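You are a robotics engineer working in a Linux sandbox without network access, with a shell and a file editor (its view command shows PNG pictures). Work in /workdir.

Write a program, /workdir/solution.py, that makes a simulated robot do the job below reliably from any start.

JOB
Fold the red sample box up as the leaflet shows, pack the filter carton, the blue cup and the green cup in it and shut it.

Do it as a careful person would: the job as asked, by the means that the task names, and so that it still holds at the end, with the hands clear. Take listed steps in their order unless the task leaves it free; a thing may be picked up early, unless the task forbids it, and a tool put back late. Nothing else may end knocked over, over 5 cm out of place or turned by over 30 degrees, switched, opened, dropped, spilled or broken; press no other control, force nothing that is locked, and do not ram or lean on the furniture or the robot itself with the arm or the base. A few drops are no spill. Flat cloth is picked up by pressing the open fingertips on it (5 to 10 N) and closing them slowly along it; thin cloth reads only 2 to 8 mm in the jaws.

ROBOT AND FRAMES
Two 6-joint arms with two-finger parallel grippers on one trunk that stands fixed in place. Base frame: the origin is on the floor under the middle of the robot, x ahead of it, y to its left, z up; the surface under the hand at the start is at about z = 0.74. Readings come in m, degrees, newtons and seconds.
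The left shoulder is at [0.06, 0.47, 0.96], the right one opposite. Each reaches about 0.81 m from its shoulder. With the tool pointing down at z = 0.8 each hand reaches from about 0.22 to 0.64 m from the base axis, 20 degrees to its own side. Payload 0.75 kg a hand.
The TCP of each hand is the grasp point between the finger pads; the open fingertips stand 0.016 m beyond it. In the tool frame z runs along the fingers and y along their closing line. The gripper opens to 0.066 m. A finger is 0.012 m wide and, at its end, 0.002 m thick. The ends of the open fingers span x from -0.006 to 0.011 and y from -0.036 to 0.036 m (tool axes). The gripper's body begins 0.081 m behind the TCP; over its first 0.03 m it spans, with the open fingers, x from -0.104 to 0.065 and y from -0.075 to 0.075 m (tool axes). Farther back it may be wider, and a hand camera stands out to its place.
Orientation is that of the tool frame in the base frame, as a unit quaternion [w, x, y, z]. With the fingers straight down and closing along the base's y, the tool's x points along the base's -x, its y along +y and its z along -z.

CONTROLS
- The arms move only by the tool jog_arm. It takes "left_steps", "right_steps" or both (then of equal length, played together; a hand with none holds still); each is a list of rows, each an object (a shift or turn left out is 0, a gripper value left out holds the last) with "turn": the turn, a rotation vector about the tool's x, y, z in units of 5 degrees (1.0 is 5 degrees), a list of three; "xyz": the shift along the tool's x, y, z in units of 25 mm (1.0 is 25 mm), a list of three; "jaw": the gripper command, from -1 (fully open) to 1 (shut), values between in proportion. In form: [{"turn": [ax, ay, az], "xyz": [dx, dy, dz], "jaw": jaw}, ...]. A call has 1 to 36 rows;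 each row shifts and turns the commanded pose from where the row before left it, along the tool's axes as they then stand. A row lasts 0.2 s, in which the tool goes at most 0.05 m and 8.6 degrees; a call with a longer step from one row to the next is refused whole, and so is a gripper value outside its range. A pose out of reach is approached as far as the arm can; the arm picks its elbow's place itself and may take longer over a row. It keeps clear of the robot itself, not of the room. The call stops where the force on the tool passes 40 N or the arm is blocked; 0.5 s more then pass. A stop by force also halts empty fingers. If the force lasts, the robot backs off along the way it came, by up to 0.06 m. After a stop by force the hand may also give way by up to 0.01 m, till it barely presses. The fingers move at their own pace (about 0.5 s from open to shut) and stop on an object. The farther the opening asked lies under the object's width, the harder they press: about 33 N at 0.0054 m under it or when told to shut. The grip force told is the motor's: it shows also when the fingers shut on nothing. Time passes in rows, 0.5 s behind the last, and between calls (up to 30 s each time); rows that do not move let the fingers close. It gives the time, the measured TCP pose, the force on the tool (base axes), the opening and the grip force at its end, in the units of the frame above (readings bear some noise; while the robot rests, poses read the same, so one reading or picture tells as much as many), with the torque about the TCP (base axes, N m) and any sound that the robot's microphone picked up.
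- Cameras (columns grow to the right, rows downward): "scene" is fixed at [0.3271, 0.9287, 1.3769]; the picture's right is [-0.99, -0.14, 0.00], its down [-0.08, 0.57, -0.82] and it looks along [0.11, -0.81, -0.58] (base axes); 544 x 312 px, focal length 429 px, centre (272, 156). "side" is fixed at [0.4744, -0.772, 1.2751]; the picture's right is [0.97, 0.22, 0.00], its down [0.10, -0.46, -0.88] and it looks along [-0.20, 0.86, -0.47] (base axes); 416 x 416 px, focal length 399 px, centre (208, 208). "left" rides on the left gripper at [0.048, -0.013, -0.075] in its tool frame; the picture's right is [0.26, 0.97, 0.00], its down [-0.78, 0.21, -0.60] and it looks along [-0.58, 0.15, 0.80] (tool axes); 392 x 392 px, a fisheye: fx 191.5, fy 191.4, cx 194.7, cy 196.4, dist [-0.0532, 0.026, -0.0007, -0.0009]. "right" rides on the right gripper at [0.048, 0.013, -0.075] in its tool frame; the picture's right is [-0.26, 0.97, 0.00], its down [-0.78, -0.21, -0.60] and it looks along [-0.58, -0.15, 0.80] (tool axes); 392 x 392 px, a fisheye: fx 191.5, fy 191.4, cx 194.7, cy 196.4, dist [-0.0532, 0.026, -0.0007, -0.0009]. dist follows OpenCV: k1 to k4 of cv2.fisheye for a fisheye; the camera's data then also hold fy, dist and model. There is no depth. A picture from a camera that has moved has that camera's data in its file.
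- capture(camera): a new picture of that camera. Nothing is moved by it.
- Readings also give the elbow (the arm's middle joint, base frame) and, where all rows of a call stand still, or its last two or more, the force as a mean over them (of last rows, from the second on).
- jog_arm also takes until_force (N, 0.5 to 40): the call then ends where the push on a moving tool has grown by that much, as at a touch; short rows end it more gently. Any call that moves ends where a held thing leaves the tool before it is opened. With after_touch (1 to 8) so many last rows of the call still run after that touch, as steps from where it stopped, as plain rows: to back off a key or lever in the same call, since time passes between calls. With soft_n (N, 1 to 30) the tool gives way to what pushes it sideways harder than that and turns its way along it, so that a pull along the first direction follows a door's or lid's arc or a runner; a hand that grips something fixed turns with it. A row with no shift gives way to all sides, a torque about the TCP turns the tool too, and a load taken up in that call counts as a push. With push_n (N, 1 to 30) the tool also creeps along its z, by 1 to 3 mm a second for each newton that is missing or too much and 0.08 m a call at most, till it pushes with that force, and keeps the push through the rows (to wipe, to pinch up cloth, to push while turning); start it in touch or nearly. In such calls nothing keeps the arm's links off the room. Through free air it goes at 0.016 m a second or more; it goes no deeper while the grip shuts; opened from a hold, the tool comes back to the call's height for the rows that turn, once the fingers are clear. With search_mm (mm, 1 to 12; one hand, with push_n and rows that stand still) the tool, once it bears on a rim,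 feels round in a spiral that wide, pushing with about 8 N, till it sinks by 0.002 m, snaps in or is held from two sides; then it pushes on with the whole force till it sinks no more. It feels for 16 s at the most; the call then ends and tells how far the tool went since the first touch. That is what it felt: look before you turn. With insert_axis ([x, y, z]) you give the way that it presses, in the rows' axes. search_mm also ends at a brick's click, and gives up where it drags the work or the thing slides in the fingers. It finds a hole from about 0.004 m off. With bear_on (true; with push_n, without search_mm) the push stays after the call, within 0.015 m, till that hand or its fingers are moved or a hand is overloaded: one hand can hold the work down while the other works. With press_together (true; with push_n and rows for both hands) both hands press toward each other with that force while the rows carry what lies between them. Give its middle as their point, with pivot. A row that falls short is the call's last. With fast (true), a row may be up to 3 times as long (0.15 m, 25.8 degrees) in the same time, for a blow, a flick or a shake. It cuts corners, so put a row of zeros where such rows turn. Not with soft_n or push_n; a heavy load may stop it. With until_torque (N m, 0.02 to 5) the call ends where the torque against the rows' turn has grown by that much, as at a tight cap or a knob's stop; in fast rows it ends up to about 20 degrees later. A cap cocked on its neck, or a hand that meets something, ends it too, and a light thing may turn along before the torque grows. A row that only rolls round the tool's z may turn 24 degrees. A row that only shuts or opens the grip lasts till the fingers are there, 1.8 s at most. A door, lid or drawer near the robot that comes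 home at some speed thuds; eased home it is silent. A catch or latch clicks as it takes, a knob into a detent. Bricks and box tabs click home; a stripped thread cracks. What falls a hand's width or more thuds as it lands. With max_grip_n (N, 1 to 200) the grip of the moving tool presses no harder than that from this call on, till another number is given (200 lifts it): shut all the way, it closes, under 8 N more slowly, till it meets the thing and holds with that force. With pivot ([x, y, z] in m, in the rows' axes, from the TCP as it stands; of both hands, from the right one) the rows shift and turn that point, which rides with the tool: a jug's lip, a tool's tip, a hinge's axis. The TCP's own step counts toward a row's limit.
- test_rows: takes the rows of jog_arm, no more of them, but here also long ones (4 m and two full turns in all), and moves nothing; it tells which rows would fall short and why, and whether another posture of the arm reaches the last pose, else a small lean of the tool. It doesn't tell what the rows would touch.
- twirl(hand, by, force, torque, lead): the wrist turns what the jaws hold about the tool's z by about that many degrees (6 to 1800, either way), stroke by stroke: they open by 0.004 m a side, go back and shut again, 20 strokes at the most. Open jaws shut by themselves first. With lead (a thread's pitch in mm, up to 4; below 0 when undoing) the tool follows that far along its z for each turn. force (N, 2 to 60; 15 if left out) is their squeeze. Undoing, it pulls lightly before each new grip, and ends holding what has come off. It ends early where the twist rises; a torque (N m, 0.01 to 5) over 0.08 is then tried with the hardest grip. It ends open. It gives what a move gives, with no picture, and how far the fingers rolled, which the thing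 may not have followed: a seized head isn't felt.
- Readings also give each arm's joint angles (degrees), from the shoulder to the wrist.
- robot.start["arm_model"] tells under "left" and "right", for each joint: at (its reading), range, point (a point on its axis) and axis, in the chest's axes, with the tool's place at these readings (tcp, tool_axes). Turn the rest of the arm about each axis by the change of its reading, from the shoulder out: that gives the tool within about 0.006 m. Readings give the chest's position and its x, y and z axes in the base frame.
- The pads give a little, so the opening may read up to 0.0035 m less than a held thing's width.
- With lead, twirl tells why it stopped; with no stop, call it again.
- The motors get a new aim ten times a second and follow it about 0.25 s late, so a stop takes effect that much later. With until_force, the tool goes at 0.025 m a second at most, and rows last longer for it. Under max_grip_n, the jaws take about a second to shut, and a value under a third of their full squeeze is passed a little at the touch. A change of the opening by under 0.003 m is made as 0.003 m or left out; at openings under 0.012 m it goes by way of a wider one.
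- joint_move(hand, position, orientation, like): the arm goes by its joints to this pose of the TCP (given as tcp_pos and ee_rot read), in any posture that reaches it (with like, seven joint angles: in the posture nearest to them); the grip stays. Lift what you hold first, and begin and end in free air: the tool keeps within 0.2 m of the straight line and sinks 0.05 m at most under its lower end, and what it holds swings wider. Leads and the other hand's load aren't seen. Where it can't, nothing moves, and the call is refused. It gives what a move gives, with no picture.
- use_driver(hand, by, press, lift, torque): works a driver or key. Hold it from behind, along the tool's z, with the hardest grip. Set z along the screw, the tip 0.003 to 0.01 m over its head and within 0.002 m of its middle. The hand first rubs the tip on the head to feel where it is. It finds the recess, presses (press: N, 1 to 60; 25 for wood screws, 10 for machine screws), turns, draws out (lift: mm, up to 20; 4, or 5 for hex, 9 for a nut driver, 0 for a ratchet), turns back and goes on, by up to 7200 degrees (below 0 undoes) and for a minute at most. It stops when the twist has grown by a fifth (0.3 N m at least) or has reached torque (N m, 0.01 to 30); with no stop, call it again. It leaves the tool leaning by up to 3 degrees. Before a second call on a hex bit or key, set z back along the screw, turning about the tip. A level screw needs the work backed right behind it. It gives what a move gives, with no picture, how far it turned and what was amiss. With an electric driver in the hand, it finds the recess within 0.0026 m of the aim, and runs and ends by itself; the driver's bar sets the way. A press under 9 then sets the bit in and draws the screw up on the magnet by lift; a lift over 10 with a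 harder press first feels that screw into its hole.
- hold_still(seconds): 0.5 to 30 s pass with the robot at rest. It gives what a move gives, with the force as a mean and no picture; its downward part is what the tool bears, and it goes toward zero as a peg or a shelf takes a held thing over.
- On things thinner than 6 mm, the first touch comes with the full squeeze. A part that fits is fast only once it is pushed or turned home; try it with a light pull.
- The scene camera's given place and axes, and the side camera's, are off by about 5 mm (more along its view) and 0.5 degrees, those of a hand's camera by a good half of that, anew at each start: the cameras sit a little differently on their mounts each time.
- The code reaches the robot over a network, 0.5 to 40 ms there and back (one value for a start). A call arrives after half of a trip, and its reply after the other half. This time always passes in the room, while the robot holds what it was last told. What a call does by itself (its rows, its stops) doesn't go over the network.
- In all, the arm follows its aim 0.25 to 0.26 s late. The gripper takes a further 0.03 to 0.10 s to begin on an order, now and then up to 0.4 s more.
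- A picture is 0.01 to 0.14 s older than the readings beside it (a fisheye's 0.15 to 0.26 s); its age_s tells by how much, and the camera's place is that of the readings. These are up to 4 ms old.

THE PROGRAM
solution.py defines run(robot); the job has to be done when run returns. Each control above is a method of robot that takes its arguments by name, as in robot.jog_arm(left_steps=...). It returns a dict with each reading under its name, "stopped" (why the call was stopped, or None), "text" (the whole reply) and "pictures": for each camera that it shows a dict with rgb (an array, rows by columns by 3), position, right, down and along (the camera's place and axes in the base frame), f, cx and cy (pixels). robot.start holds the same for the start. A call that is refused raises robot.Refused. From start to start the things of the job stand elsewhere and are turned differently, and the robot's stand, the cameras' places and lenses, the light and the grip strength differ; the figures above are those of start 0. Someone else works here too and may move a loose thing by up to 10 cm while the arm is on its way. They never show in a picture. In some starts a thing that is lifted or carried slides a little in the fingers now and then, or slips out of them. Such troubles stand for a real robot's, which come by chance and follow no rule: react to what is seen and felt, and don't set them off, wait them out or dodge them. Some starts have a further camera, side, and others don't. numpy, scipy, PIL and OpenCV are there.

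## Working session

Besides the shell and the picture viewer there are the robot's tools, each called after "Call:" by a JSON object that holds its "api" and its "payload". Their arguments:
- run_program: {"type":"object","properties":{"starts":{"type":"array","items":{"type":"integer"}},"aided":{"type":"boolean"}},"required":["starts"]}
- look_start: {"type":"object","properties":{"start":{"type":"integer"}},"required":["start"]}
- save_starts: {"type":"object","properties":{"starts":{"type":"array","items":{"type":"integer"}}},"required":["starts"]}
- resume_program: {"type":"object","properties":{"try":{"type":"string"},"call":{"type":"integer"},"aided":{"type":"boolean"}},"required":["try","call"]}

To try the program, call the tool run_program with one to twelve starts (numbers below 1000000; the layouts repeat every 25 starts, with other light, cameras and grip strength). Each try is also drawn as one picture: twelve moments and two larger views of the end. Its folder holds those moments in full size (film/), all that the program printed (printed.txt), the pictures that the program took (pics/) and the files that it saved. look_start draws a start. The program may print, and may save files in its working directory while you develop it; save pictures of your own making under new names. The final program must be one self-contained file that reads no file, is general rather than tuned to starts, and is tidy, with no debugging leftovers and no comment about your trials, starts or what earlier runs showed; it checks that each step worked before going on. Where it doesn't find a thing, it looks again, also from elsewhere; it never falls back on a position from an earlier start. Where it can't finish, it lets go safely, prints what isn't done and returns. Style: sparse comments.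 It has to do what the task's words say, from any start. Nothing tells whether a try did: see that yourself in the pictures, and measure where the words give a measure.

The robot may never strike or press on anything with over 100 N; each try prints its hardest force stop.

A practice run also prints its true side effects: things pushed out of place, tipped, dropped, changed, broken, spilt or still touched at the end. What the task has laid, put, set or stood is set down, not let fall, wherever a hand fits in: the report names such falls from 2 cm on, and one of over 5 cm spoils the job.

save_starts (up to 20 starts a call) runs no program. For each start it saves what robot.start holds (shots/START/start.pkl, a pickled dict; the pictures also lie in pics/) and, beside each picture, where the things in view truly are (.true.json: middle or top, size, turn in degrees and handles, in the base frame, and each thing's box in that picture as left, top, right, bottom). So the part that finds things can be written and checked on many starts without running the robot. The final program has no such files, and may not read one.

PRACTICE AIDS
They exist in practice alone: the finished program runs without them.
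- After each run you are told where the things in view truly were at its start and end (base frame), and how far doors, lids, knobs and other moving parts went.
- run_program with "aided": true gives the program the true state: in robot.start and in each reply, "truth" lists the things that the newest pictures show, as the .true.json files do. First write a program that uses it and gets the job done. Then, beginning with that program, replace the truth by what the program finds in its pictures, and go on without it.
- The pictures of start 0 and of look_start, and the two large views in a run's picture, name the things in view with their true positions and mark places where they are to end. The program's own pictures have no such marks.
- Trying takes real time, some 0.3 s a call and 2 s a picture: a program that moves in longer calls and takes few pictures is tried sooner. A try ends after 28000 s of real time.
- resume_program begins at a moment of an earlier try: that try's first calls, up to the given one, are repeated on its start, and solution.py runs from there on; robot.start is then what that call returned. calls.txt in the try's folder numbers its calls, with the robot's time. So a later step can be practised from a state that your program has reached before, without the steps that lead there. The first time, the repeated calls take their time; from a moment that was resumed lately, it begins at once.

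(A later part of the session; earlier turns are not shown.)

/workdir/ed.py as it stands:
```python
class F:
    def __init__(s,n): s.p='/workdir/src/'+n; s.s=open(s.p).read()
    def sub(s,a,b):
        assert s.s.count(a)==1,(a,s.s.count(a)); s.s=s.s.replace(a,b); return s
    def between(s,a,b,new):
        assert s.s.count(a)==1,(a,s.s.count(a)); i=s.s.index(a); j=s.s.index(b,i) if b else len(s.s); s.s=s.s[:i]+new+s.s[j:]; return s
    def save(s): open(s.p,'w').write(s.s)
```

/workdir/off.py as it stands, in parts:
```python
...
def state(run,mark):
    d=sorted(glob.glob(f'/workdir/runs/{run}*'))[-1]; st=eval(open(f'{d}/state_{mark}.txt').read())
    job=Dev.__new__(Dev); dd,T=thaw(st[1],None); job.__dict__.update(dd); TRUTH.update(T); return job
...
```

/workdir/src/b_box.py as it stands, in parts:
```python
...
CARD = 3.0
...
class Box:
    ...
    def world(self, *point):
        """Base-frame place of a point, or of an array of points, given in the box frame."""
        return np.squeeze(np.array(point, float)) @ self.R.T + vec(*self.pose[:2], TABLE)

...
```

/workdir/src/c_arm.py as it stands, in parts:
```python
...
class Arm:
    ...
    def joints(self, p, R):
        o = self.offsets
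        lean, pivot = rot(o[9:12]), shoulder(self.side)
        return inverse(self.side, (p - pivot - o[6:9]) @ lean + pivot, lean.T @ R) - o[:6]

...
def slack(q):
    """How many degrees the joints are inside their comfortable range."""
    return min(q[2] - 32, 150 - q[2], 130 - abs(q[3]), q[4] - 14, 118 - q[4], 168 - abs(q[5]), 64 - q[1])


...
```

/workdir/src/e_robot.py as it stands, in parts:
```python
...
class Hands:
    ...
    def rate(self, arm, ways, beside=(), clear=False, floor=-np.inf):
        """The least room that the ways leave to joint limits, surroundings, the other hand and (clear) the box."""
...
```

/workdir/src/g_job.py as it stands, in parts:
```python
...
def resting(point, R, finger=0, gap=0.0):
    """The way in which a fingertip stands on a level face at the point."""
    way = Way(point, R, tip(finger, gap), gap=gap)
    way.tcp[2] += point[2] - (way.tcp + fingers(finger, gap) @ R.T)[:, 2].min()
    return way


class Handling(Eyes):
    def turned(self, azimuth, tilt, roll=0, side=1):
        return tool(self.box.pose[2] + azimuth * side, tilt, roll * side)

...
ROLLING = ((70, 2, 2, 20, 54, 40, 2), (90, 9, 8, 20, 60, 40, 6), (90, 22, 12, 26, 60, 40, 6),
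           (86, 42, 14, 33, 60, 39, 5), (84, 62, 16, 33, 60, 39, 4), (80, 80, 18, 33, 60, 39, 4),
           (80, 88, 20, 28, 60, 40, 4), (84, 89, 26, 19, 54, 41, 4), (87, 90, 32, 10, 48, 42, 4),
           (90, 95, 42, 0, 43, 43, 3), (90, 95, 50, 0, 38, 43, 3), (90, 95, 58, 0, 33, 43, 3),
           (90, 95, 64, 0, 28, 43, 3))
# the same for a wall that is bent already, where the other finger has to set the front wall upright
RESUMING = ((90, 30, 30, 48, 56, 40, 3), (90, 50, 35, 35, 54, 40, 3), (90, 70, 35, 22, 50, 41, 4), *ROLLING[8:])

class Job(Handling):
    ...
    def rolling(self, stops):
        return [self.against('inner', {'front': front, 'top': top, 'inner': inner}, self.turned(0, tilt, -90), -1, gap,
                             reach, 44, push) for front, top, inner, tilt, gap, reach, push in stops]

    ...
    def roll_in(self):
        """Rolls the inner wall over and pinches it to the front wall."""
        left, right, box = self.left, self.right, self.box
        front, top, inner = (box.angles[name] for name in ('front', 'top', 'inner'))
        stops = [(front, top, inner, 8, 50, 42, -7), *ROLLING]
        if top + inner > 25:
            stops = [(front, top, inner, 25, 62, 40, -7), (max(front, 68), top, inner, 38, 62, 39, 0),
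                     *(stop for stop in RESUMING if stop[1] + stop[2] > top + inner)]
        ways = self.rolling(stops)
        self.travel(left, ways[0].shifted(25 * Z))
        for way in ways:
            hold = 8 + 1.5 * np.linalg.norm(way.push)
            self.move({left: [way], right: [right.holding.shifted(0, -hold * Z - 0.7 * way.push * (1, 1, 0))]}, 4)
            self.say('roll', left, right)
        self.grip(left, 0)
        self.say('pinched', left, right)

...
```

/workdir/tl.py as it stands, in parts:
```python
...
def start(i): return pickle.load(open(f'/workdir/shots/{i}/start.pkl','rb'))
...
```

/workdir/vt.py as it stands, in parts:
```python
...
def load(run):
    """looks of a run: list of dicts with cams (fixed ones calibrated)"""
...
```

Call:
{"api": "resume_program", "payload": {"try": "107_start130", "call": 594, "aided": true}}

```text
start 130: the program ran to its end; ended at 1084 s after 68 calls; force stops 0; side effects: none; picture: runs/111_start130/film.png
truly, at the start (base frame, m): red sample box middle [0.314, -0.082, 0.741], turned -93.0 degrees; filter carton middle [0.392, 0.245, 0.755], turned -46.0 degrees; red sample box inside top [0.316, -0.082, 0.743], turned -93.0 degrees; blue cup middle [0.278, -0.294, 0.756], turned 40.0 degrees; green cup middle [0.506, -0.28, 0.754], turned 159.0 degrees; red sample box left side middle [0.32, 0.034, 0.741], turned to 0.0 degrees (shut 90.0, open 0.0); red sample box left front ear middle [0.231, 0.039, 0.741], turned to -0.0 degrees (shut 90.0, open 0.0); red sample box right back ear middle [0.396, -0.202, 0.741], turned to 0.0 degrees (shut 90.0, open 0.0); red sample box left back ear middle [0.408, 0.029, 0.741], turned to 0.0 degrees (shut 90.0, open 0.0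); red sample box front wall middle [0.226, -0.077, 0.741], turned to -0.0 degrees (shut 90.0, open 0.0); red sample box right side middle [0.308, -0.198, 0.741], turned to 0.0 degrees (shut 90.0, open 0.0); red sample box wall top middle [0.198, -0.076, 0.741], turned to -0.0 degrees (shut 90.0, open 0.0); red sample box inner wall middle [0.17, -0.074, 0.741], turned to -0.0 degrees (shut 90.0, open 0.0); red sample box right lid wing middle [0.484, -0.196, 0.741], turned to 0.0 degrees (shut 90.0, open 0.0); red sample box back wall middle [0.403, -0.086, 0.741], turned to -0.0 degrees (shut 90.0, open 0.0); red sample box right front ear middle [0.218, -0.193, 0.741], turned to -0.0 degrees (shut 90.0, open 0.0)
truly, at the end (base frame, m): red sample box middle [0.376, -0.089, 0.742], turned -119.0 degrees; filter carton middle [0.34, 0.297, 0.755], turned 0.0 degrees; red sample box inside top [0.377, -0.09, 0.743], turned -119.0 degrees; blue cup middle [0.318, -0.492, 0.756], turned 0.0 degrees; green cup middle [0.404, -0.515, 0.754], turned 139.0 degrees; red sample box wall top middle [0.322, -0.059, 0.791], turned to 89.2 degrees (shut 90.0, open 0.0); red sample box left front ear middle [0.353, -0.005, 0.766], turned to 89.6 degrees (shut 90.0, open 0.0); red sample box inner wall middle [0.326, -0.061, 0.766], turned to 90.0 degrees (shut 90.0, open 0.0); red sample box front wall middle [0.32, -0.057, 0.766], turned to 89.4 degrees (shut 90.0, open 0.0); red sample box left side middle [0.421, -0.009, 0.766], turned to 89.2 degrees (shut 90.0, open 0.0); red sample box left back ear middle [0.462, -0.064, 0.766], turned to 85.1 degrees (shut 90.0, open 0.0); red sample box right side middle [0.331, -0.169, 0.766], turned to 89.2 degrees (shut 90.0,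 open 0.0); red sample box right back ear middle [0.399, -0.176, 0.766], turned to 85.9 degrees (shut 90.0, open 0.0); red sample box back wall middle [0.453, -0.133, 0.742], turned to 0.0 degrees (shut 90.0, open 0.0); red sample box lid middle [0.526, -0.174, 0.742], turned to -0.0 degrees (shut 90.0, open 0.0); red sample box left lid wing middle [0.58, -0.083, 0.742], turned to 0.6 degrees (shut 90.0, open 0.0)
truly, parts that move: red sample box left side turns from 90 (shut) to 0 (open) degrees: 0 at the start, 0 to 89.6 on the way, 89.2 at the end; red sample box left front ear turns from 90 (shut) to 0 (open) degrees: -0 at the start, -0 to 91.1 on the way, 89.6 at the end; red sample box right back ear turns from 90 (shut) to 0 (open) degrees: 0 at the start, 0 to 86 on the way, 85.9 at the end; red sample box left back ear turns from 90 (shut) to 0 (open) degrees: 0 at the start, 0 to 85.3 on the way, 85.1 at the end; red sample box front wall turns from 90 (shut) to 0 (open) degrees: -0 at the start, -0 to 90.5 on the way, 89.4 at the end; red sample box right side turns from 90 (shut) to 0 (open) degrees: 0 at the start, 0 to 92 on the way, 89.2 at the end; red sample box wall top turns from 90 (shut) to 0 (open) degrees: -0 at the start, -0 to 89.2 on the way, 89.2 at the end; red sample box inner wall turns from 90 (shut) to 0 (open) degrees: -0 at the start, -7.6 to 109.7 on the way, 90 at the end
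```

```bash
cd /workdir; ALL=1 N=60 ./T $(ls runs | tail -1)
```

```text
STEP 10 lock the front wall
unroll l [-1.4,-1,-1.4] F [-3,2,5] w 65.7 r[-2,-7,22] sR=86 feR=87
unroll l [3.3,1.7,0.5] F [9,-4,-8] w 39.4 r[-3,-7,22] inner=44 top=36 front=19
unroll l [1.6,1.7,0.3] F [-12,4,3] w 7.1 r[-1,-7,21] inner=43 top=35 front=20
unroll l [-0,2.5,-2.1] F [1,-1,-9] w 7.1 r[-1,-8,22] inner=38 top=33 front=29
unroll l [-0.3,1.8,-1.5] F [-15,5,2] w 7.4 r[-1,-7,21] inner=31 top=30 front=42
unroll l [-1.3,1.7,-1.3] F [-18,8,3] w 8.4 r[-2,-7,21] inner=19 front=58
unroll l [-0.3,1.8,1.6] F [-20,8,5] w 7.7 r[-2,-7,22] feR=88 inner=-7 top=33 front=79 feL=88
look unroll d=4 [0.4,-1.6,0.2] front=48(46) top=28(52) inner=40(17)
roll l [-0.4,-1.3,1.5] F [2,-3,5] w 61.7 r[-3,-10,13] feR=87 inner=17 top=52 front=46 feL=87
roll l [-3.1,-0.1,-1.8] F [-4,2,5] w 61.7 r[-4,-9,13] inner=26 top=59 front=53
roll l [-4.9,-2.1,-4.4] F [-11,6,5] w 53.3 r[0,-2,15] feR=88 inner=37 top=68 front=76 feL=91
roll l [-4.1,-2.2,-4.6] F [-13,9,6] w 49.3 r[-1,-2,17] sR=89 inner=48 top=73 front=81 feL=89 sL=89
roll l [-2.3,-2.4,-0.6] F [-13,9,6] w 49.3 r[-1,-4,18] feR=89 inner=64 top=66 front=83
roll l [-2.3,-2.7,-2.9] F [-17,10,4] w 43.4 r[-4,-6,15] inner=68 top=78 front=87
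roll l [-1.9,-2.3,-2.7] F [17,-9,0] w 37.8 r[-3,-6,15] inner=70 top=83 front=88
roll l [-1.3,-2.1,-2.7] F [24,-12,-4] w 33.2 r[-3,-6,14] inner=72 top=87 front=88
roll l [-1.2,-1.6,-0.8] F [17,-9,-4] w 28.5 r[-4,-6,14] inner=75 top=88
pinched l [-3.6,-2.2,-0.1] F [15,-8,0] w 8.1 r[-3,-4,16] sR=88 inner=109 top=71 front=90 beL=85 sL=88
rock l [0.9,-2,1] F [22,-13,-5] w 9.3 r[-1,-4,14] inner=110
HEARD click,click
rock l [-2.3,-2.4,1.4] F [-22,11,5] w 8.4 r[-3,-3,14] feR=90 inner=101 top=80 feL=90
rock l [-0.9,-2.1,0.1] F [22,-12,-6] w 9.3 r[-2,-2,15] 
rock l [-2.2,-2.2,0.5] F [-21,11,4] w 8.4 r[-2,-2,14] 
pressed l [-0.5,-0.9,0.3] F [-12,6,4] w 8.4 r[0,0,27] 
eased l [-0.5,-0.9,0.2] F [-8,4,2] w 14.3 r[0,2,24] sR=89 inner=92 top=88 sL=89
look fold_front d=4 [0.3,0.5,-0.7] front=88(89)
done inner=90 top=89
END 662 1083.8 real 67
```

Call:
{"api": "resume_program", "payload": {"try": "107_start146", "call": 563, "aided": true}}

```text
start 146: the program ran to its end; ended at 1036 s after 77 calls; force stops 2, the hardest at 40 N; side effects: none; picture: runs/112_start146/film.png
truly, at the start (base frame, m): red sample box middle [0.315, -0.042, 0.741], turned -102.0 degrees; filter carton middle [0.462, 0.177, 0.755], turned -165.0 degrees; red sample box inside top [0.317, -0.042, 0.743], turned -102.0 degrees; blue cup middle [0.356, -0.38, 0.756], turned -104.0 degrees; green cup middle [0.329, -0.262, 0.754], turned 55.0 degrees; red sample box left side middle [0.34, 0.072, 0.741], turned to 0.0 degrees (shut 90.0, open 0.0); red sample box left back ear middle [0.426, 0.053, 0.741], turned to 0.0 degrees (shut 90.0, open 0.0); red sample box left front ear middle [0.252, 0.091, 0.741], turned to -0.0 degrees (shut 90.0, open 0.0); red sample box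 back wall middle [0.402, -0.06, 0.741], turned to -0.0 degrees (shut 90.0, open 0.0); red sample box front wall middle [0.228, -0.023, 0.741], turned to -0.0 degrees (shut 90.0, open 0.0); red sample box right back ear middle [0.377, -0.174, 0.741], turned to 0.0 degrees (shut 90.0, open 0.0); red sample box wall top middle [0.201, -0.017, 0.741], turned to -0.0 degrees (shut 90.0, open 0.0); red sample box left lid wing middle [0.508, 0.024, 0.741], turned to 0.0 degrees (shut 90.0, open 0.0); red sample box right side middle [0.291, -0.155, 0.741], turned to 0.0 degrees (shut 90.0, open 0.0); red sample box right lid wing middle [0.464, -0.181, 0.741], turned to 0.0 degrees (shut 90.0, open 0.0); red sample box inner wall middle [0.174, -0.011, 0.741], turned to -0.0 degrees (shut 90.0, open 0.0)
truly, at the end (base frame, m): red sample box middle [0.379, -0.084, 0.742], turned -119.0 degrees; filter carton middle [0.337, 0.303, 0.755], turned 180.0 degrees; red sample box inside top [0.381, -0.084, 0.743], turned -119.0 degrees; blue cup middle [0.318, -0.488, 0.756], turned -121.0 degrees; green cup middle [0.411, -0.509, 0.754], turned 16.0 degrees; red sample box wall top middle [0.326, -0.054, 0.791], turned to 89.4 degrees (shut 90.0, open 0.0); red sample box left front ear middle [0.356, 0.0, 0.766], turned to 89.6 degrees (shut 90.0, open 0.0); red sample box inner wall middle [0.329, -0.056, 0.766], turned to 89.8 degrees (shut 90.0, open 0.0); red sample box front wall middle [0.323, -0.053, 0.766], turned to 89.4 degrees (shut 90.0, open 0.0); red sample box left side middle [0.424, -0.003, 0.766], turned to 89.2 degrees (shut 90.0, open 0.0); red sample box right front ear middle [0.296, -0.109, 0.766], turned to 89.6 degrees (shut 90.0, open 0.0); red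 sample box left back ear middle [0.466, -0.058, 0.766], turned to 84.3 degrees (shut 90.0, open 0.0); red sample box right side middle [0.335, -0.164, 0.766], turned to 89.2 degrees (shut 90.0, open 0.0); red sample box right back ear middle [0.403, -0.17, 0.766], turned to 86.1 degrees (shut 90.0, open 0.0); red sample box back wall middle [0.457, -0.126, 0.742], turned to 0.0 degrees (shut 90.0, open 0.0); red sample box lid middle [0.531, -0.166, 0.742], turned to -0.0 degrees (shut 90.0, open 0.0)
truly, parts that move: red sample box left side turns from 90 (shut) to 0 (open) degrees: 0 at the start, 0 to 141.5 on the way, 89.2 at the end; red sample box left back ear turns from 90 (shut) to 0 (open) degrees: 0 at the start, -14.4 to 143.1 on the way, 84.3 at the end; red sample box left front ear turns from 90 (shut) to 0 (open) degrees: -0 at the start, -14.4 to 146.7 on the way, 89.6 at the end; red sample box back wall turns from 90 (shut) to 0 (open) degrees: -0 at the start, -1.9 to 1.4 on the way, 0 at the end; red sample box front wall turns from 90 (shut) to 0 (open) degrees: -0 at the start, -0 to 91.7 on the way, 89.4 at the end; red sample box right back ear turns from 90 (shut) to 0 (open) degrees: 0 at the start, -12.7 to 145.8 on the way, 86.1 at the end; red sample box wall top turns from 90 (shut) to 0 (open) degrees: -0 at the start, -0.1 to 97.5 on the way, 89.4 at the end; red sample box left lid wing turns from 90 (shut) to 0 (open) degrees: 0 at the start, 0 to 0.8 on the way, 0.7 at the end
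```

Call:
{"api": "resume_program", "payload": {"try": "107_start142", "call": 562, "aided": true}}

```text
start 142: the program ran to its end; ended at 984 s after 74 calls; force stops 0; side effects: none; picture: runs/113_start142/film.png
truly, at the start (base frame, m): red sample box middle [0.287, -0.014, 0.741], turned -127.0 degrees; filter carton middle [0.304, 0.258, 0.755], turned 11.0 degrees; red sample box inside top [0.288, -0.015, 0.743], turned -127.0 degrees; blue cup middle [0.313, -0.257, 0.756], turned 82.0 degrees; green cup middle [0.386, -0.293, 0.754], turned -172.0 degrees; red sample box right lid wing middle [0.363, -0.204, 0.741], turned to 0.0 degrees (shut 90.0, open 0.0); red sample box lid flap middle [0.487, -0.166, 0.741], turned to 0.0 degrees (shut 90.0, open 0.0); red sample box front wall middle [0.216, 0.04, 0.741], turned to -0.0 degrees (shut 90.0, open 0.0); red sample box wall top middle [0.194, 0.056, 0.741], turned to -0.0 degrees (shut 90.0, open 0.0); red sample box left side middle [0.357, 0.078, 0.741], turned to 0.0 degrees (shut 90.0, open 0.0); red sample box left front ear middle [0.286, 0.133, 0.741], turned to -0.0 degrees (shut 90.0, open 0.0); red sample box right back ear middle [0.287, -0.16, 0.741], turned to 0.0 degrees (shut 90.0, open 0.0); red sample box lid middle [0.424, -0.118, 0.741], turned to -0.0 degrees (shut 90.0, open 0.0); red sample box inner wall middle [0.172, 0.073, 0.741], turned to -0.0 degrees (shut 90.0, open 0.0); red sample box back wall middle [0.358, -0.068, 0.741], turned to -0.0 degrees (shut 90.0, open 0.0); red sample box left back ear middle [0.428, 0.025, 0.741], turned to 0.0 degrees (shut 90.0, open 0.0)
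truly, at the end (base frame, m): red sample box middle [0.378, -0.081, 0.742], turned -119.0 degrees; filter carton middle [0.335, 0.305, 0.755], turned 1.0 degrees; red sample box inside top [0.379, -0.081, 0.743], turned -119.0 degrees; blue cup middle [0.412, -0.506, 0.756], turned 43.0 degrees; green cup middle [0.322, -0.486, 0.754], turned 162.0 degrees; red sample box wall top middle [0.324, -0.051, 0.791], turned to 89.8 degrees (shut 90.0, open 0.0); red sample box inner wall middle [0.328, -0.053, 0.766], turned to 89.3 degrees (shut 90.0, open 0.0); red sample box front wall middle [0.321, -0.05, 0.766], turned to 89.4 degrees (shut 90.0, open 0.0); red sample box left side middle [0.422, 0.0, 0.766], turned to 89.2 degrees (shut 90.0, open 0.0); red sample box left back ear middle [0.464, -0.054, 0.766], turned to 85.9 degrees (shut 90.0, open 0.0); red sample box right side middle [0.334, -0.161, 0.766], turned to 89.2 degrees (shut 90.0, open 0.0); red sample box right back ear middle [0.402, -0.167, 0.766], turned to 86.3 degrees (shut 90.0, open 0.0); red sample box back wall middle [0.456, -0.123, 0.742], turned to 0.1 degrees (shut 90.0, open 0.0); red sample box lid middle [0.529, -0.163, 0.742], turned to -0.1 degrees (shut 90.0, open 0.0); red sample box left lid wing middle [0.582, -0.073, 0.742], turned to 0.4 degrees (shut 90.0, open 0.0); red sample box right lid wing middle [0.481, -0.257, 0.742], turned to 0.6 degrees (shut 90.0, open 0.0)
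truly, parts that move: red sample box right lid wing turns from 90 (shut) to 0 (open) degrees: 0 at the start, 0 to 0.7 on the way, 0.6 at the end; red sample box lid flap turns from 90 (shut) to 0 (open) degrees: 0 at the start, 0 to 0.2 on the way, 0.2 at the end; red sample box front wall turns from 90 (shut) to 0 (open) degrees: -0 at the start, -0 to 91 on the way, 89.4 at the end; red sample box wall top turns from 90 (shut) to 0 (open) degrees: -0 at the start, -0.1 to 97.6 on the way, 89.8 at the end; red sample box left side turns from 90 (shut) to 0 (open) degrees: 0 at the start, 0 to 141.9 on the way, 89.2 at the end; red sample box left front ear turns from 90 (shut) to 0 (open) degrees: -0 at the start, -15.7 to 145.8 on the way, 89.6 at the end; red sample box right back ear turns from 90 (shut) to 0 (open) degrees: 0 at the start, -17.3 to 145.8 on the way, 86.3 at the end; red sample box lid turns from 90 (shut) to 0 (open) degrees: -0 at the start, -0.2 to 1.9 on the way, -0.1 at the end
```

Call:
{"api": "resume_program", "payload": {"try": "107_start126", "call": 566, "aided": true}}

```text
start 126: the program ran to its end; ended at 1098 s after 114 calls; force stops 0; side effects: none; picture: runs/114_start126/film.png
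truly, at the start (base frame, m): red sample box middle [0.368, -0.151, 0.741], turned -58.0 degrees; filter carton middle [0.369, 0.101, 0.755], turned -177.0 degrees; red sample box inside top [0.369, -0.15, 0.743], turned -58.0 degrees; blue cup middle [0.601, -0.297, 0.756], turned -9.0 degrees; green cup middle [0.466, -0.361, 0.754], turned -52.0 degrees; red sample box right front ear middle [0.352, -0.297, 0.741], turned to -0.0 degrees (shut 90.0, open 0.0); red sample box left back ear middle [0.382, -0.006, 0.741], turned to 0.0 degrees (shut 90.0, open 0.0); red sample box left side middle [0.307, -0.052, 0.741], turned to 0.0 degrees (shut 90.0, open 0.0); red sample box right side middle [0.429, -0.25, 0.741], turned to 0.0 degrees (shut 90.0, open 0.0); red sample box left lid wing middle [0.462, 0.03, 0.741], turned to 0.0 degrees (shut 90.0, open 0.0); red sample box back wall middle [0.443, -0.105, 0.741], turned to -0.0 degrees (shut 90.0, open 0.0); red sample box left front ear middle [0.23, -0.099, 0.741], turned to -0.0 degrees (shut 90.0, open 0.0); red sample box lid middle [0.514, -0.061, 0.741], turned to -0.0 degrees (shut 90.0, open 0.0); red sample box right back ear middle [0.504, -0.204, 0.741], turned to 0.0 degrees (shut 90.0, open 0.0); red sample box wall top middle [0.268, -0.212, 0.741], turned to -0.0 degrees (shut 90.0, open 0.0); red sample box inner wall middle [0.245, -0.227, 0.741], turned to -0.0 degrees (shut 90.0, open 0.0)
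truly, at the end (base frame, m): red sample box middle [0.376, -0.087, 0.742], turned -119.0 degrees; filter carton middle [0.337, 0.3, 0.755], turned 180.0 degrees; red sample box inside top [0.377, -0.088, 0.743], turned -119.0 degrees; blue cup middle [0.411, -0.507, 0.756], turned 12.0 degrees; green cup middle [0.32, -0.489, 0.754], turned -66.0 degrees; red sample box wall top middle [0.322, -0.057, 0.791], turned to 89.5 degrees (shut 90.0, open 0.0); red sample box inner wall middle [0.326, -0.059, 0.766], turned to 89.7 degrees (shut 90.0, open 0.0); red sample box front wall middle [0.319, -0.055, 0.766], turned to 89.4 degrees (shut 90.0, open 0.0); red sample box left side middle [0.42, -0.007, 0.766], turned to 89.2 degrees (shut 90.0, open 0.0); red sample box left back ear middle [0.462, -0.061, 0.766], turned to 85.9 degrees (shut 90.0, open 0.0); red sample box right side middle [0.331, -0.167, 0.766], turned to 89.2 degrees (shut 90.0, open 0.0); red sample box right back ear middle [0.399, -0.174, 0.766], turned to 85.9 degrees (shut 90.0, open 0.0); red sample box back wall middle [0.453, -0.13, 0.742], turned to 0.0 degrees (shut 90.0, open 0.0); red sample box lid middle [0.526, -0.171, 0.742], turned to -0.1 degrees (shut 90.0, open 0.0); red sample box left lid wing middle [0.58, -0.08, 0.742], turned to 0.4 degrees (shut 90.0, open 0.0); red sample box right lid wing middle [0.477, -0.264, 0.742], turned to 0.6 degrees (shut 90.0, open 0.0)
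truly, parts that move: red sample box right front ear turns from 90 (shut) to 0 (open) degrees: -0 at the start, -17 to 145.5 on the way, 89.6 at the end; red sample box left back ear turns from 90 (shut) to 0 (open) degrees: 0 at the start, -14.4 to 145.7 on the way, 85.9 at the end; red sample box left side turns from 90 (shut) to 0 (open) degrees: 0 at the start, 0 to 141.5 on the way, 89.2 at the end; red sample box right side turns from 90 (shut) to 0 (open) degrees: 0 at the start, 0 to 142.2 on the way, 89.2 at the end; red sample box left lid wing turns from 90 (shut) to 0 (open) degrees: 0 at the start, 0 to 0.5 on the way, 0.4 at the end; red sample box back wall turns from 90 (shut) to 0 (open) degrees: -0 at the start, -0.7 to 1.6 on the way, 0 at the end; red sample box left front ear turns from 90 (shut) to 0 (open) degrees: -0 at the start, -14.4 to 146.1 on the way, 89.6 at the end; red sample box lid turns from 90 (shut) to 0 (open) degrees: -0 at the start, -0.2 to 1.1 on the way, -0.1 at the end
```

```bash
cd /workdir; for r in $(ls runs | tail -3); do echo $r; ALL=1 N=60 ./T $r | grep -vE '^(unroll|rock)'; done
```

```text
112_start146
STEP 10 lock the front wall
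look unroll d=6 [0.3,-1.3,0.3] front=47(46) top=31(52) inner=41(20)
roll l [-2.6,0.5,-2.7] F [-1,0,4] w 62.2 r[-1,-4,15] feR=87 inner=20 top=52 front=46 feL=87
roll l [-4.1,-0.2,-4] F [-1,-1,5] w 62.2 r[-2,-4,15] inner=27 top=58 front=57
roll l [-5,-0.8,-5] F [-9,7,5] w 53.3 r[-1,-2,19] sR=86 feR=104 inner=36 top=66 front=80 feL=97 sL=86
roll l [-4.1,-1,-6.3] F [-10,7,4] w 50.9 r[-2,-4,19] sR=90 feR=90 inner=49 top=73 front=81 feL=89 sL=90
roll l [-2.6,-1.1,-3.6] F [-10,8,6] w 48.2 r[-3,-6,19] inner=69 top=65 front=84
roll l [-2.8,-1.2,-3.7] F [-16,10,3] w 42.5 r[-0,2,18] top=78 front=87
roll l [-5.4,-0.9,-7] F [18,-11,-3] w 38.6 r[-2,-1,18] sR=89 inner=70 top=88 front=88
roll l [-3.6,-0.4,-6.3] F [24,-12,-6] w 33.1 r[-4,-2,17] inner=74 top=88
roll l [-1.7,-0.5,-3.7] F [24,-11,-5] w 28.8 r[-4,-2,16] inner=75
pinched l [-5.3,-0.6,-3.5] F [10,-4,-0] w 8.2 r[-3,-2,15] inner=109 top=71 front=90 beL=84 sL=88
HEARD click,click
pressed l [-1.1,1.5,-2.7] F [0,1,2] w 8.2 r[1,-6,26] 
eased l [-1.5,1.1,-2.3] F [-17,9,1] w 14.2 r[-1,-6,24] inner=91 top=88 sL=89
look fold_front d=4 [-0.1,0.5,0.4] front=89(89)
done inner=90 top=89
END 640 1036.1 real 73
113_start142
STEP 10 lock the front wall
look unroll d=3 [0.5,-0.3,0.4] front=49(50) top=35(49) inner=34(16)
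roll l [0.4,-0.8,1.9] F [2,-1,4] w 62.5 r[-0,-2,16] feR=86 inner=16 top=49 front=50 feL=87
roll l [-1.7,-0.6,-0.8] F [-5,3,5] w 62.5 r[1,-3,16] inner=24 top=57 front=58
roll l [-3.4,-3.1,-3.2] F [-12,7,6] w 53.7 r[2,1,19] feR=88 inner=32 top=65 front=82 feL=89
roll l [-3.5,-3.4,-3.1] F [-10,6,4] w 48.0 r[-2,-2,20] sR=86 feR=89 inner=45 top=71 front=86 sL=86
roll l [-2.7,-3.5,-2.5] F [-12,7,4] w 48.0 r[-3,-3,19] sR=88 inner=54 top=75 front=87 sL=88
roll l [-2.3,-2.8,-1.3] F [-1,2,4] w 42.3 r[-1,-0,18] sR=89 inner=58 top=84 front=88 sL=89
roll l [-2,-2.3,-2.4] F [16,-9,-2] w 38.5 r[-1,0,18] inner=60 top=89
roll l [-0.1,-2.3,0.1] F [19,-10,-4] w 33.5 r[-0,2,17] inner=64 front=88
roll l [0.3,-2,-0.1] F [20,-9,-3] w 27.8 r[0,2,16] feR=90 inner=67 top=92 feL=90
pinched l [-3.5,-2.4,0.5] F [9,-5,-0] w 8.0 r[0,2,17] inner=110 top=70 front=90
HEARD click,click
pressed l [-0.5,-1.8,0.8] F [-10,5,4] w 8.3 r[1,-3,29] 
eased l [-0.2,-1.4,0.8] F [-12,7,3] w 14.3 r[2,-2,26] inner=90 top=89
look fold_front d=1 [-1.3,0.2,0.5] front=89(89)
done inner=89 top=90 front=89 beL=86
END 636 984.3 real 61
114_start126
STEP 10 lock the front wall
look unroll d=2 [1.5,0.4,0.6] front=48(50) top=35(50) inner=31(11)
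roll l [0,-0,1.4] F [1,-2,6] w 62.2 r[-3,-6,10] feR=87 inner=11 top=50 front=50 feL=87
SHORT 592 ['fold_front','roll_in','move'] [('left','row 10: joint 6 at its end (1 is at the shoulder); short by 0.003 m and 2.0 de
TROUBLE a hand does not reach
backed l [-0.4,2.3,-8.8] F [10,-9,-7] w 66.0 inner=18 top=56
backed r[4,10,-8] front=49
look inspect d=15 [-0.4,2.7,0.1] front=47(49) top=-14(56) inner=88(18)
look inspect d=2 [0.2,1.1,0.4] front=55(49) top=3(56) inner=67(18)
roll l [-0.3,-1.1,1.3] F [1,-2,6] w 62.1 r[-2,-4,14] 
roll l [-1.5,-0.7,2.2] F [1,-1,5] w 62.1 r[0,-3,14] inner=19 top=59 front=56
roll l [-4.9,-1.7,-2.3] F [-11,8,5] w 53.4 r[2,-1,18] feR=89 inner=29 top=70 front=79 feL=94 sL=85
roll l [-5,-2.2,-3.9] F [-12,7,3] w 50.3 r[-2,-6,19] sR=88 inner=38 top=78 front=85 feL=91 sL=89
roll l [-4.3,-1.9,-2.6] F [-12,9,3] w 47.8 r[-2,-5,19] sR=89 inner=50 top=81 front=86 feL=89
roll l [-3.8,-1.8,-0.9] F [-16,9,2] w 42.2 r[-3,-7,17] inner=55 top=89 front=88 sL=89
roll l [-4.1,-1.2,-2.5] F [22,-11,-2] w 38.2 r[-4,-7,17] inner=58 top=94
roll l [-3.5,-0.9,-0.3] F [23,-12,-3] w 33.5 r[-2,-2,18] sR=90 feR=90 inner=62 top=95 front=89
roll l [-2,-0.9,1.9] F [18,-9,-4] w 29.1 r[-1,-2,17] inner=64
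pinched l [-5.1,-0.9,1.9] F [12,-6,1] w 8.2 r[-2,-3,18] sR=88 inner=109 top=71 front=90 beL=86 sL=88
HEARD click,click
pressed l [-1.8,-0.5,3] F [-7,3,4] w 8.3 r[-0,1,30] 
eased l [-3.1,0.1,0.7] F [-17,9,3] w 14.5 r[-0,-1,24] sR=89 inner=91 top=88 sL=89
look fold_front d=3 [-0.4,1.3,0.2] front=89(89)
done inner=90 top=90 front=89
END 680 1097.5 real 137
```

```bash
cd /workdir; cat off.py; cat t60.py; grep -E 'STOP|JOLT' runs/112_start146/log.txt runs/107_start146/log.txt | cut -c1-160
```

```text
"""offline: load a marked state without a robot"""
import glob,sys,os
os.chdir('/tmp')
for f in sorted(glob.glob('/workdir/src/[a-z]_*.py')): exec(compile(open(f).read(),f,'exec'))
def state(run,mark):
    d=sorted(glob.glob(f'/workdir/runs/{run}*'))[-1]; st=eval(open(f'{d}/state_{mark}.txt').read())
    job=Dev.__new__(Dev); dd,T=thaw(st[1],None); job.__dict__.update(dd); TRUTH.update(T); return job
np.set_printoptions(precision=1,suppress=True,linewidth=200)
def why(job,arm,ways,beside=()):
    for w in ways:
        q=arm.joints(w.tcp,w.R); g=w.gap or 0.; P=w.tcp+hull(g)@w.R.T
        st=np.maximum(map_coordinates(job.obstacles,((P-GROUND[0,0])[:,:2]/CELL).T,order=1,mode='nearest'),P[:,2]-TABLE-270).min()
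        print('   ',arm.name[0],q.round(),'slack',round(slack(q)),'plate',round(block_distance(P,*PLATE).min()),'stand',round(st),'table',round(P[hull(g)[:,2]<-40][:,2].min()-TABLE),'apart',[round(min([apart((w.tcp,w.R,g),(b.tcp,b.R,b.gap or 0.)) for b in beside],default=99))])
from off import *
for r in ('107_start130','107_start134','107_start146'):
    j=state(r,'10'); j.box.pose=FOR_FRONT.copy()
    hold=resting(j.box.world(13, -42, CARD), j.turned(129, 21, -55))
    print(r,{k:round(j.box.angles[k]) for k in('front','top','inner')})
    for lean in (-15,5,15,25,35):
        for flip in (1,-1):
            w=j.unrolling(lean,flip)
            print(lean,flip,'z',(j.box.R.T@w[0].R[:,2]).round(2),[round(j.rate(j.left,[x],[hold])) for x in w])
    print([j.box.local(x.point).round().tolist() for x in w])
    break
runs/107_start146/log.txt:STOP stopped in row 3 (left hand): the force on the tool passed its limit at 40 N (the readings are from after the stop); the commande
runs/107_start146/log.txt:JOLT left 75.1
runs/107_start146/log.txt:STOP stopped in row 2 (right hand): the force on the tool passed its limit at 40 N (the readings are from after the stop); the command
runs/107_start146/log.txt:JOLT right 1.5
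runs/107_start146/log.txt:STOP stopped in row 6 (right hand): the force on the tool passed its limit at 47 N (the readings are from after the stop); the command
runs/107_start146/log.txt:JOLT right 6.2
runs/107_start146/log.txt:STOP stopped in row 6 (right hand): the force on the tool passed its limit at 40 N (the readings are from after the stop); the command
runs/107_start146/log.txt:JOLT right 9.8
runs/107_start146/log.txt:STOP stopped in row 5 (right hand): the force on the tool passed its limit at 40 N (the readings are from after the stop); the command
runs/107_start146/log.txt:JOLT right 10.3
```

```bash
cd /workdir; cat > t61.py <<'E'
from off import *
for r in ('107_start126','107_start130','107_start134','107_start146'):
    j=state(r,'10'); print(r,j.box.pose,j.left.offsets[:6])
    hold=resting(j.box.world(13, -42, CARD), j.turned(129, 21, -55))
    stops=[(48,35,31,25,62,40,-7),(48,20,15,25,62,40,-7),(48,20,15,15,62,40,-7),(68,35,31,38,62,39,0),(68,35,31,30,62,39,0),(68,20,15,30,62,39,0),*RESUMING[:3],(52,3,3,8,50,42,-7),*ROLLING[:5]]
    for s,w in zip(stops,j.rolling(stops)):
        q=j.left.joints(w.tcp,w.R); print('  ',s,q.round(),round(slack(q)),round(j.rate(j.left,[w],[hold])))
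    if r[-3:]=='130': break
E
python3 t61.py; python3 - <<'E'
import pickle
s=pickle.load(open('/workdir/shots/0/start.pkl','rb'))
print([j['range'] for j in s['arm_model']['left']['joints']] if 'joints' in s['arm_model']['left'] else s['arm_model']['left'].keys())
E
grep -B6 -A3 STOP runs/107_start146/log.txt | sed -E 's/ aim \[[^]]*\]//g' | cut -c1-150 | grep -E 'STOP|JOLT|TROUB|STEP|roll|pinch|rock|press' | head -40
```

```text
107_start126 [ 373.5 -101.5  -28.6] [ 0.2  0.  -0.2 -1.3 -0.4  3.6]
   (48, 35, 31, 25, 62, 40, -7) [ -71.   33.   93.   28.   39. -155.] 13 13
   (48, 20, 15, 25, 62, 40, -7) [ -73.   30.   98.   31.   37. -159.] 9 5
   (48, 20, 15, 15, 62, 40, -7) [ -70.   32.   91.   15.   47. -143.] 25 16
   (68, 35, 31, 38, 62, 39, 0) [ -71.   36.   95.   55.   31. -179.] -11 -22
   (68, 35, 31, 30, 62, 39, 0) [ -69.   36.   89.   35.   36. -159.] 9 19
   (68, 20, 15, 30, 62, 39, 0) [ -71.   33.   94.   36.   36. -161.] 7 13
   (90, 30, 30, 48, 56, 40, 3) [-71.  41.  93.  80.  31. 158.] 10 19
   (90, 50, 35, 35, 54, 40, 3) [ -67.   43.   84.   44.   32. -165.] 3 7
   (90, 70, 35, 22, 50, 41, 4) [ -64.   47.   72.   20.   45. -140.] 17 18
   (52, 3, 3, 8, 50, 42, -7) [ -69.   33.   88.    8.   53. -137.] 31 17
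   (70, 2, 2, 20, 54, 40, 2) [ -70.   32.   90.   20.   45. -147.] 21 30
   (90, 9, 8, 20, 60, 40, 6) [ -67.   37.   80.   18.   49. -141.] 27 30
   (90, 22, 12, 26, 60, 40, 6) [ -67.   38.   82.   25.   42. -148.] 20 30
   (86, 42, 14, 33, 60, 39, 5) [ -68.   39.   86.   39.   35. -161.] 7 14
   (84, 62, 16, 33, 60, 39, 4) [ -68.   41.   85.   40.   34. -161.] 7 13
107_start130 [ 372.6 -106.3  -28.6] [-0.3 -0.2 -0.2  1.4  0.4 -0.5]
   (48, 35, 31, 25, 62, 40, -7) [ -70.   33.   92.   26.   39. -150.] 18 13
   (48, 20, 15, 25, 62, 40, -7) [ -73.   31.   97.   28.   37. -155.] 13 4
   (48, 20, 15, 15, 62, 40, -7) [ -70.   32.   90.   12.   47. -139.] 29 15
   (68, 35, 31, 38, 62, 39, 0) [ -71.   37.   94.   52.   31. -174.] -6 -12
   (68, 35, 31, 30, 62, 39, 0) [ -69.   37.   88.   32.   36. -154.] 14 27
   (68, 20, 15, 30, 62, 39, 0) [ -71.   33.   93.   34.   36. -157.] 11 14
   (90, 30, 30, 48, 56, 40, 3) [-70.  41.  92.  77.  30. 164.] 4 9
   (90, 50, 35, 35, 54, 40, 3) [ -67.   44.   83.   41.   32. -160.] 8 16
   (90, 70, 35, 22, 50, 41, 4) [ -64.   48.   70.   17.   45. -136.] 16 18
   (52, 3, 3, 8, 50, 42, -7) [ -69.   34.   87.    5.   53. -134.] 30 16
   (70, 2, 2, 20, 54, 40, 2) [ -70.   33.   89.   18.   44. -143.] 25 30
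   (90, 9, 8, 20, 60, 40, 6) [ -66.   38.   79.   15.   48. -137.] 26 30
   (90, 22, 12, 26, 60, 40, 6) [ -67.   39.   81.   23.   42. -143.] 25 30
   (86, 42, 14, 33, 60, 39, 5) [ -68.   39.   85.   36.   34. -156.] 12 23
   (84, 62, 16, 33, 60, 39, 4) [ -67.   42.   84.   37.   34. -157.] 11 22
dict_keys(['at', 'range', 'point', 'axis', 'slides', 'tcp', 'tool_axes'])
STEP 3 bring the blank within reach
STOP stopped in row 3 (left hand): the force on the tool passed its limit at 40 N (the readings are from after the stop); the commanded pose is now th
JOLT left 75.1
TROUBLE stopped in row 3 (left hand): the force on the tool passed its limit at 40 N (the readings are from after the stop); the commanded pose is now
STEP 5 fold the right side
[390] pressed r err [0.6, 0.4, 0.7] F [-4.0, -5.0, 30.0] w 53.5 
STOP stopped in row 2 (right hand): the force on the tool passed its limit at 40 N (the readings are from after the stop); the commanded pose is now t
JOLT right 1.5
[987] pinched l err [-3.4, -3.7, 3.2] F [14.0, -7.0, 5.0] w 43.2 r err [0.7, -0.1, -0.2] F [-4.0, -6.0, 21.0] w 0.0  box [0.0, 3.0, -1.0]
[988] rock l err [-5.6, -3.1, 7.3] F [6.0, -5.0, 10.0] w 43.4 r err [1.0, -0.1, -0.2] F [-3.0, -6.0, 21.0] w 0.0 sL=85 front=76 top=4 sR=84 inner=97 f
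[989] rock l err [-3.8, -3.4, 7.8] F [-23.0, 12.0, 15.0] w 43.2 r err [1.0, -0.4, -0.2] F [-2.0, -5.0, 21.0] w 0.0 feL=89 front=85 inner=98 feR=89 box
[991] rock l err [-5.1, -3.7, 5.1] F [8.0, -5.0, 7.0] w 42.7 r err [1.2, -0.3, -0.2] F [-3.0, -5.0, 21.0] w 0.0 feL=88 front=76 top=2 inner=101 feR=87
[992] rock l err [-3.0, -3.9, 5.9] F [-22.0, 12.0, 13.0] w 42.7 r err [1.2, -0.4, -0.2] F [-2.0, -5.0, 20.0] w 0.0 feL=89 front=84 feR=89 box [0.0, 3.
STOP stopped in row 6 (right hand): the force on the tool passed its limit at 47 N (the readings are from after the stop); the commanded pose is now t
JOLT right 6.2
TROUBLE stopped in row 6 (right hand): the force on the tool passed its limit at 47 N (the readings are from after the stop); the commanded pose is no
[1332] pinched l err [-4.1, -5.4, 4.9] F [12.0, -7.0, 3.0] w 38.6 r err [1.2, 0.5, -0.2] F [1.0, 2.0, 19.0] w 0.0  box [1.0, 4.0, -1.0]
[1333] rock l err [-4.3, -4.7, 8.8] F [5.0, -4.0, 4.0] w 38.6 r err [1.7, 0.5, -0.1] F [1.0, 1.0, 18.0] w 0.0 feL=87 front=76 top=-0 feR=87 box [2.0, 
[1334] rock l err [-2.2, -4.4, 9.7] F [-22.0, 11.0, 11.0] w 38.6 r err [1.8, 0.4, -0.1] F [0.0, 0.0, 17.0] w 0.0 feL=88 front=84 inner=79 feR=89 box [
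[1336] rock l err [-4.1, -4.5, 9.0] F [4.0, -4.0, 5.0] w 38.6 r err [2.0, 0.4, -0.1] F [-1.0, 0.0, 18.0] w 0.0 feL=87 front=76 feR=87 box [2.0, 4.0, -
[1337] rock l err [-2.0, -4.6, 9.8] F [-20.0, 11.0, 12.0] w 38.6 r err [2.0, 0.5, -0.1] F [0.0, 0.0, 18.0] w 0.0 feL=88 front=84 feR=89 box [2.0, 3.0,
STOP stopped in row 6 (right hand): the force on the tool passed its limit at 40 N (the readings are from after the stop); the commanded pose is now t
JOLT right 9.8
TROUBLE stopped in row 6 (right hand): the force on the tool passed its limit at 40 N (the readings are from after the stop); the commanded pose is no
[1489] pinched l err [-5.8, -5.8, 1.2] F [14.0, -7.0, 0.0] w 38.9 r err [0.9, 0.4, 0.1] F [-3.0, -3.0, 17.0] w 0.0  box [1.0, 3.0, -1.0]
[1490] rock l err [-4.6, -5.5, 6.1] F [10.0, -8.0, 6.0] w 38.9 r err [1.3, 0.4, 0.0] F [-3.0, -3.0, 17.0] w 0.0 front=76 top=-0 feR=87 box [2.0, 3.0, 
[1492] rock l err [-2.7, -5.4, 7.0] F [-23.0, 11.0, 10.0] w 38.9 r err [1.5, 0.2, -0.3] F [-2.0, -3.0, 17.0] w 0.0 feL=89 front=84 feR=89 box [2.0, 3.
[1493] rock l err [-4.4, -5.3, 5.9] F [11.0, -8.0, 4.0] w 38.6 r err [1.6, 0.2, -0.3] F [-3.0, -2.0, 17.0] w 0.0 feL=87 front=76 feR=87 box [2.0, 3.0,
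[1494] rock l err [-2.4, -5.5, 6.9] F [-19.0, 10.0, 11.0] w 38.6 r err [1.6, 0.2, -0.3] F [-2.0, -2.0, 17.0] w 0.0 feL=88 front=84 feR=89 box [2.0, 3.
STOP stopped in row 5 (right hand): the force on the tool passed its limit at 40 N (the readings are from after the stop); the commanded pose is now t
JOLT right 10.3
TROUBLE stopped in row 5 (right hand): the force on the tool passed its limit at 40 N (the readings are from after the stop); the commanded pose is no
```

```bash
cd /workdir; python3 - <<'E'
from ed import F
f=F('g_job.py')
f.sub("RESUMING = ((90, 30, 30, 48, 56, 40, 3), (90, 50, 35, 35, 54, 40, 3), (90, 70, 35, 22, 50, 41, 4), *ROLLING[8:])",
      "RESUMING = (*ROLLING[2:4], (90, 50, 35, 33, 53, 40, 3), (90, 70, 35, 22, 50, 41, 4), *ROLLING[8:])")
f.sub("(front, top, inner, 25, 62, 40, -7), (max(front, 68), top, inner, 38, 62, 39, 0)","(front, top, inner, 20, 62, 40, -7), (max(front, 68), top, inner, 28, 62, 39, 0)")
f.save()
E
grep -h 'pinched l' runs/09[13]*/log.txt runs/107*/log.txt runs/08[0-9]*/log.txt| grep -oE '\] w [0-9.]+ r' | sort | uniq -c | sort -k4n | awk '{printf "%s x%s, ",$4,$1}'; echo; W=260 ./S 107_start146 3; grep -n "" runs/107_start146/calls.txt | sed -n 1,3p; grep -n -i 'stop\|joint_move' runs/107_start146/calls.txt | head
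```

```text
0.0 x2, 4.7 x1, 5.0 x1, 7.9 x2, 8.0 x3, 8.1 x5, 8.2 x9, 8.3 x4, 8.5 x1, 10.8 x1, 11.8 x1, 12.9 x1, 13.9 x1, 14.8 x1, 15.0 x1, 15.1 x1, 16.5 x1, 16.6 x1, 16.7 x1, 17.3 x2, 18.4 x1, 19.2 x1, 19.8 x2, 19.9 x1, 20.0 x1, 20.1 x1, 20.2 x1, 20.3 x1, 20.4 x1, 20.7 x1, 20.9 x2, 21.0 x2, 21.3 x2, 21.4 x2, 21.5 x1, 21.6 x1, 21.7 x1, 22.2 x1, 22.5 x1, 22.8 x1, 23.6 x1, 38.6 x1, 38.9 x1, 39.1 x1, 42.8 x10, 43.1 x1, 43.2 x5, 43.3 x3, 43.4 x5, 43.6 x1, 43.7 x1, 43.9 x3, 44.0 x3, 44.2 x1, 44.3 x1, 
STEP 3 bring the blank within reach
choice left [(0,110,3.0),-50,15,0] 30
choice right [(45,-110,3.0),-100,15,0] 26
[174] look drag_blank d=0 err [-0.1,0.2,0.1]
STOP stopped in row 3 (left hand): the force on the tool passed its limit at 40 N (the readings are from after the stop); the commanded pose is now the mea
JOLT left 75.1
TROUBLE stopped in row 3 (left hand): the force on the tool passed its limit at 40 N (the readings are from after the stop); the commanded pose is now the measured one
[183] backed r err [1,4,7] F [3,4,-8] w 24.0  box [2,-1,-1]
[186] parked r err [-1.5,-0.5,4.1] F [-4,-1,-1] w 65.8  box [2,-1,-1]
[189] backed l err [4.2,-0.5,6] F [10,-8,-7] w 24.0  box [0,-4,-0]
[194] parked l err [0.7,1.3,4.8] F [-4,2,1] w 66.0  box [0,-4,-0]
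[195] look inspect d=5 err [0.5,-0.4,0]
[219] look inspect d=0 err [0.4,-0.8,0.1]
choice left [(0,110,3.0),-50,15,0] 30
choice right [(45,-110,3.0),-100,15,0] 26
[231] look drag_blank d=1 err [0.1,-0,0.1]
[238] dragged l err [0.5,1.4,1] F [-10,11,15] w 0.0 r err [5.6,-3.7,0.9] F [4,-1,13] w 0.0  box [1,3,-0]
[242] look drag_blank d=3 err [-0.8,-0.7,-0.2]
[242] done 
MARK 4 158
1:1 1.7 s joint_move
2:2 2.5 s joint_move
3:3 6.5 s jog_arm
1:1 1.7 s joint_move
2:2 2.5 s joint_move
120:120 186.4 s joint_move
124:124 194.0 s joint_move
539:539 862.3 s joint_move
540:540 863.1 s joint_move
544:544 871.0 s joint_move
550:550 887.5 s joint_move
624:624 1015.8 s joint_move
625:625 1016.6 s joint_move
```

```bash
cd /workdir; for r in runs/08[3-9]* runs/09[13]* runs/107* runs/11*; do [ -f $r/log.txt ] && echo -n "$(basename $r | sed 's/_start/:/')=$(grep -h 'pinched l' $r/log.txt | grep -oE '\] w [0-9.]+ r' | awk '{printf "%s,",$3}') "; done; echo
```

```text
083:1=8.2, 083:31=8.2, 083:33=19.2, 083:34=20.7, 083:37=8.1, 083:38=8.1, 083:5=8.3, 083:7=7.9, 084:38=12.9, 085:7=20.9,19.8,18.4,16.6,44.3,43.9,43.9,43.9,43.2,43.2,43.2,42.8,42.8,42.8,42.8,42.8,42.8,42.8,42.8,42.8, 086:1=23.6,22.8,21.4,20.2,44.0,43.6,43.4,43.4,43.7,43.4,43.4,43.4,43.3,43.3,43.3,43.2, 087:1=8.2, 087:10= 087:33= 087:34=15.1, 087:38=8.1, 087:4=8.0, 087:43=8.2, 087:7= 088:1=8.2, 088:10=21.0, 088:33=20.0, 088:38=8.1, 088:43=11.8, 088:7=7.9, 089:1= 089:33= 089:34= 089:38= 089:5= 089:7= 091:12=8.0, 091:25=21.6, 091:28=22.2, 091:39=8.3, 091:40=21.3, 091:41=22.5, 091:42=8.2, 091:6=14.8, 093:52=16.7, 093:54=8.5, 093:58=21.3, 093:59=15.0, 093:61=20.3, 093:65=21.7, 093:68=21.5, 093:69=21.0, 107:126=19.9,44.0,0.0,16.5, 107:130=13.9,44.0,43.1,42.8, 107:134=20.9,17.3, 107:138=19.8,5.0,8.3, 107:142=17.3,44.2,0.0,4.7,8.0, 107:146=8.2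,43.2,39.1,38.6,38.9, 110:130=6.8,8.1, 111:130=8.1, 112:146=8.2, 113:142=8.0, 114:126=8.2, 
```

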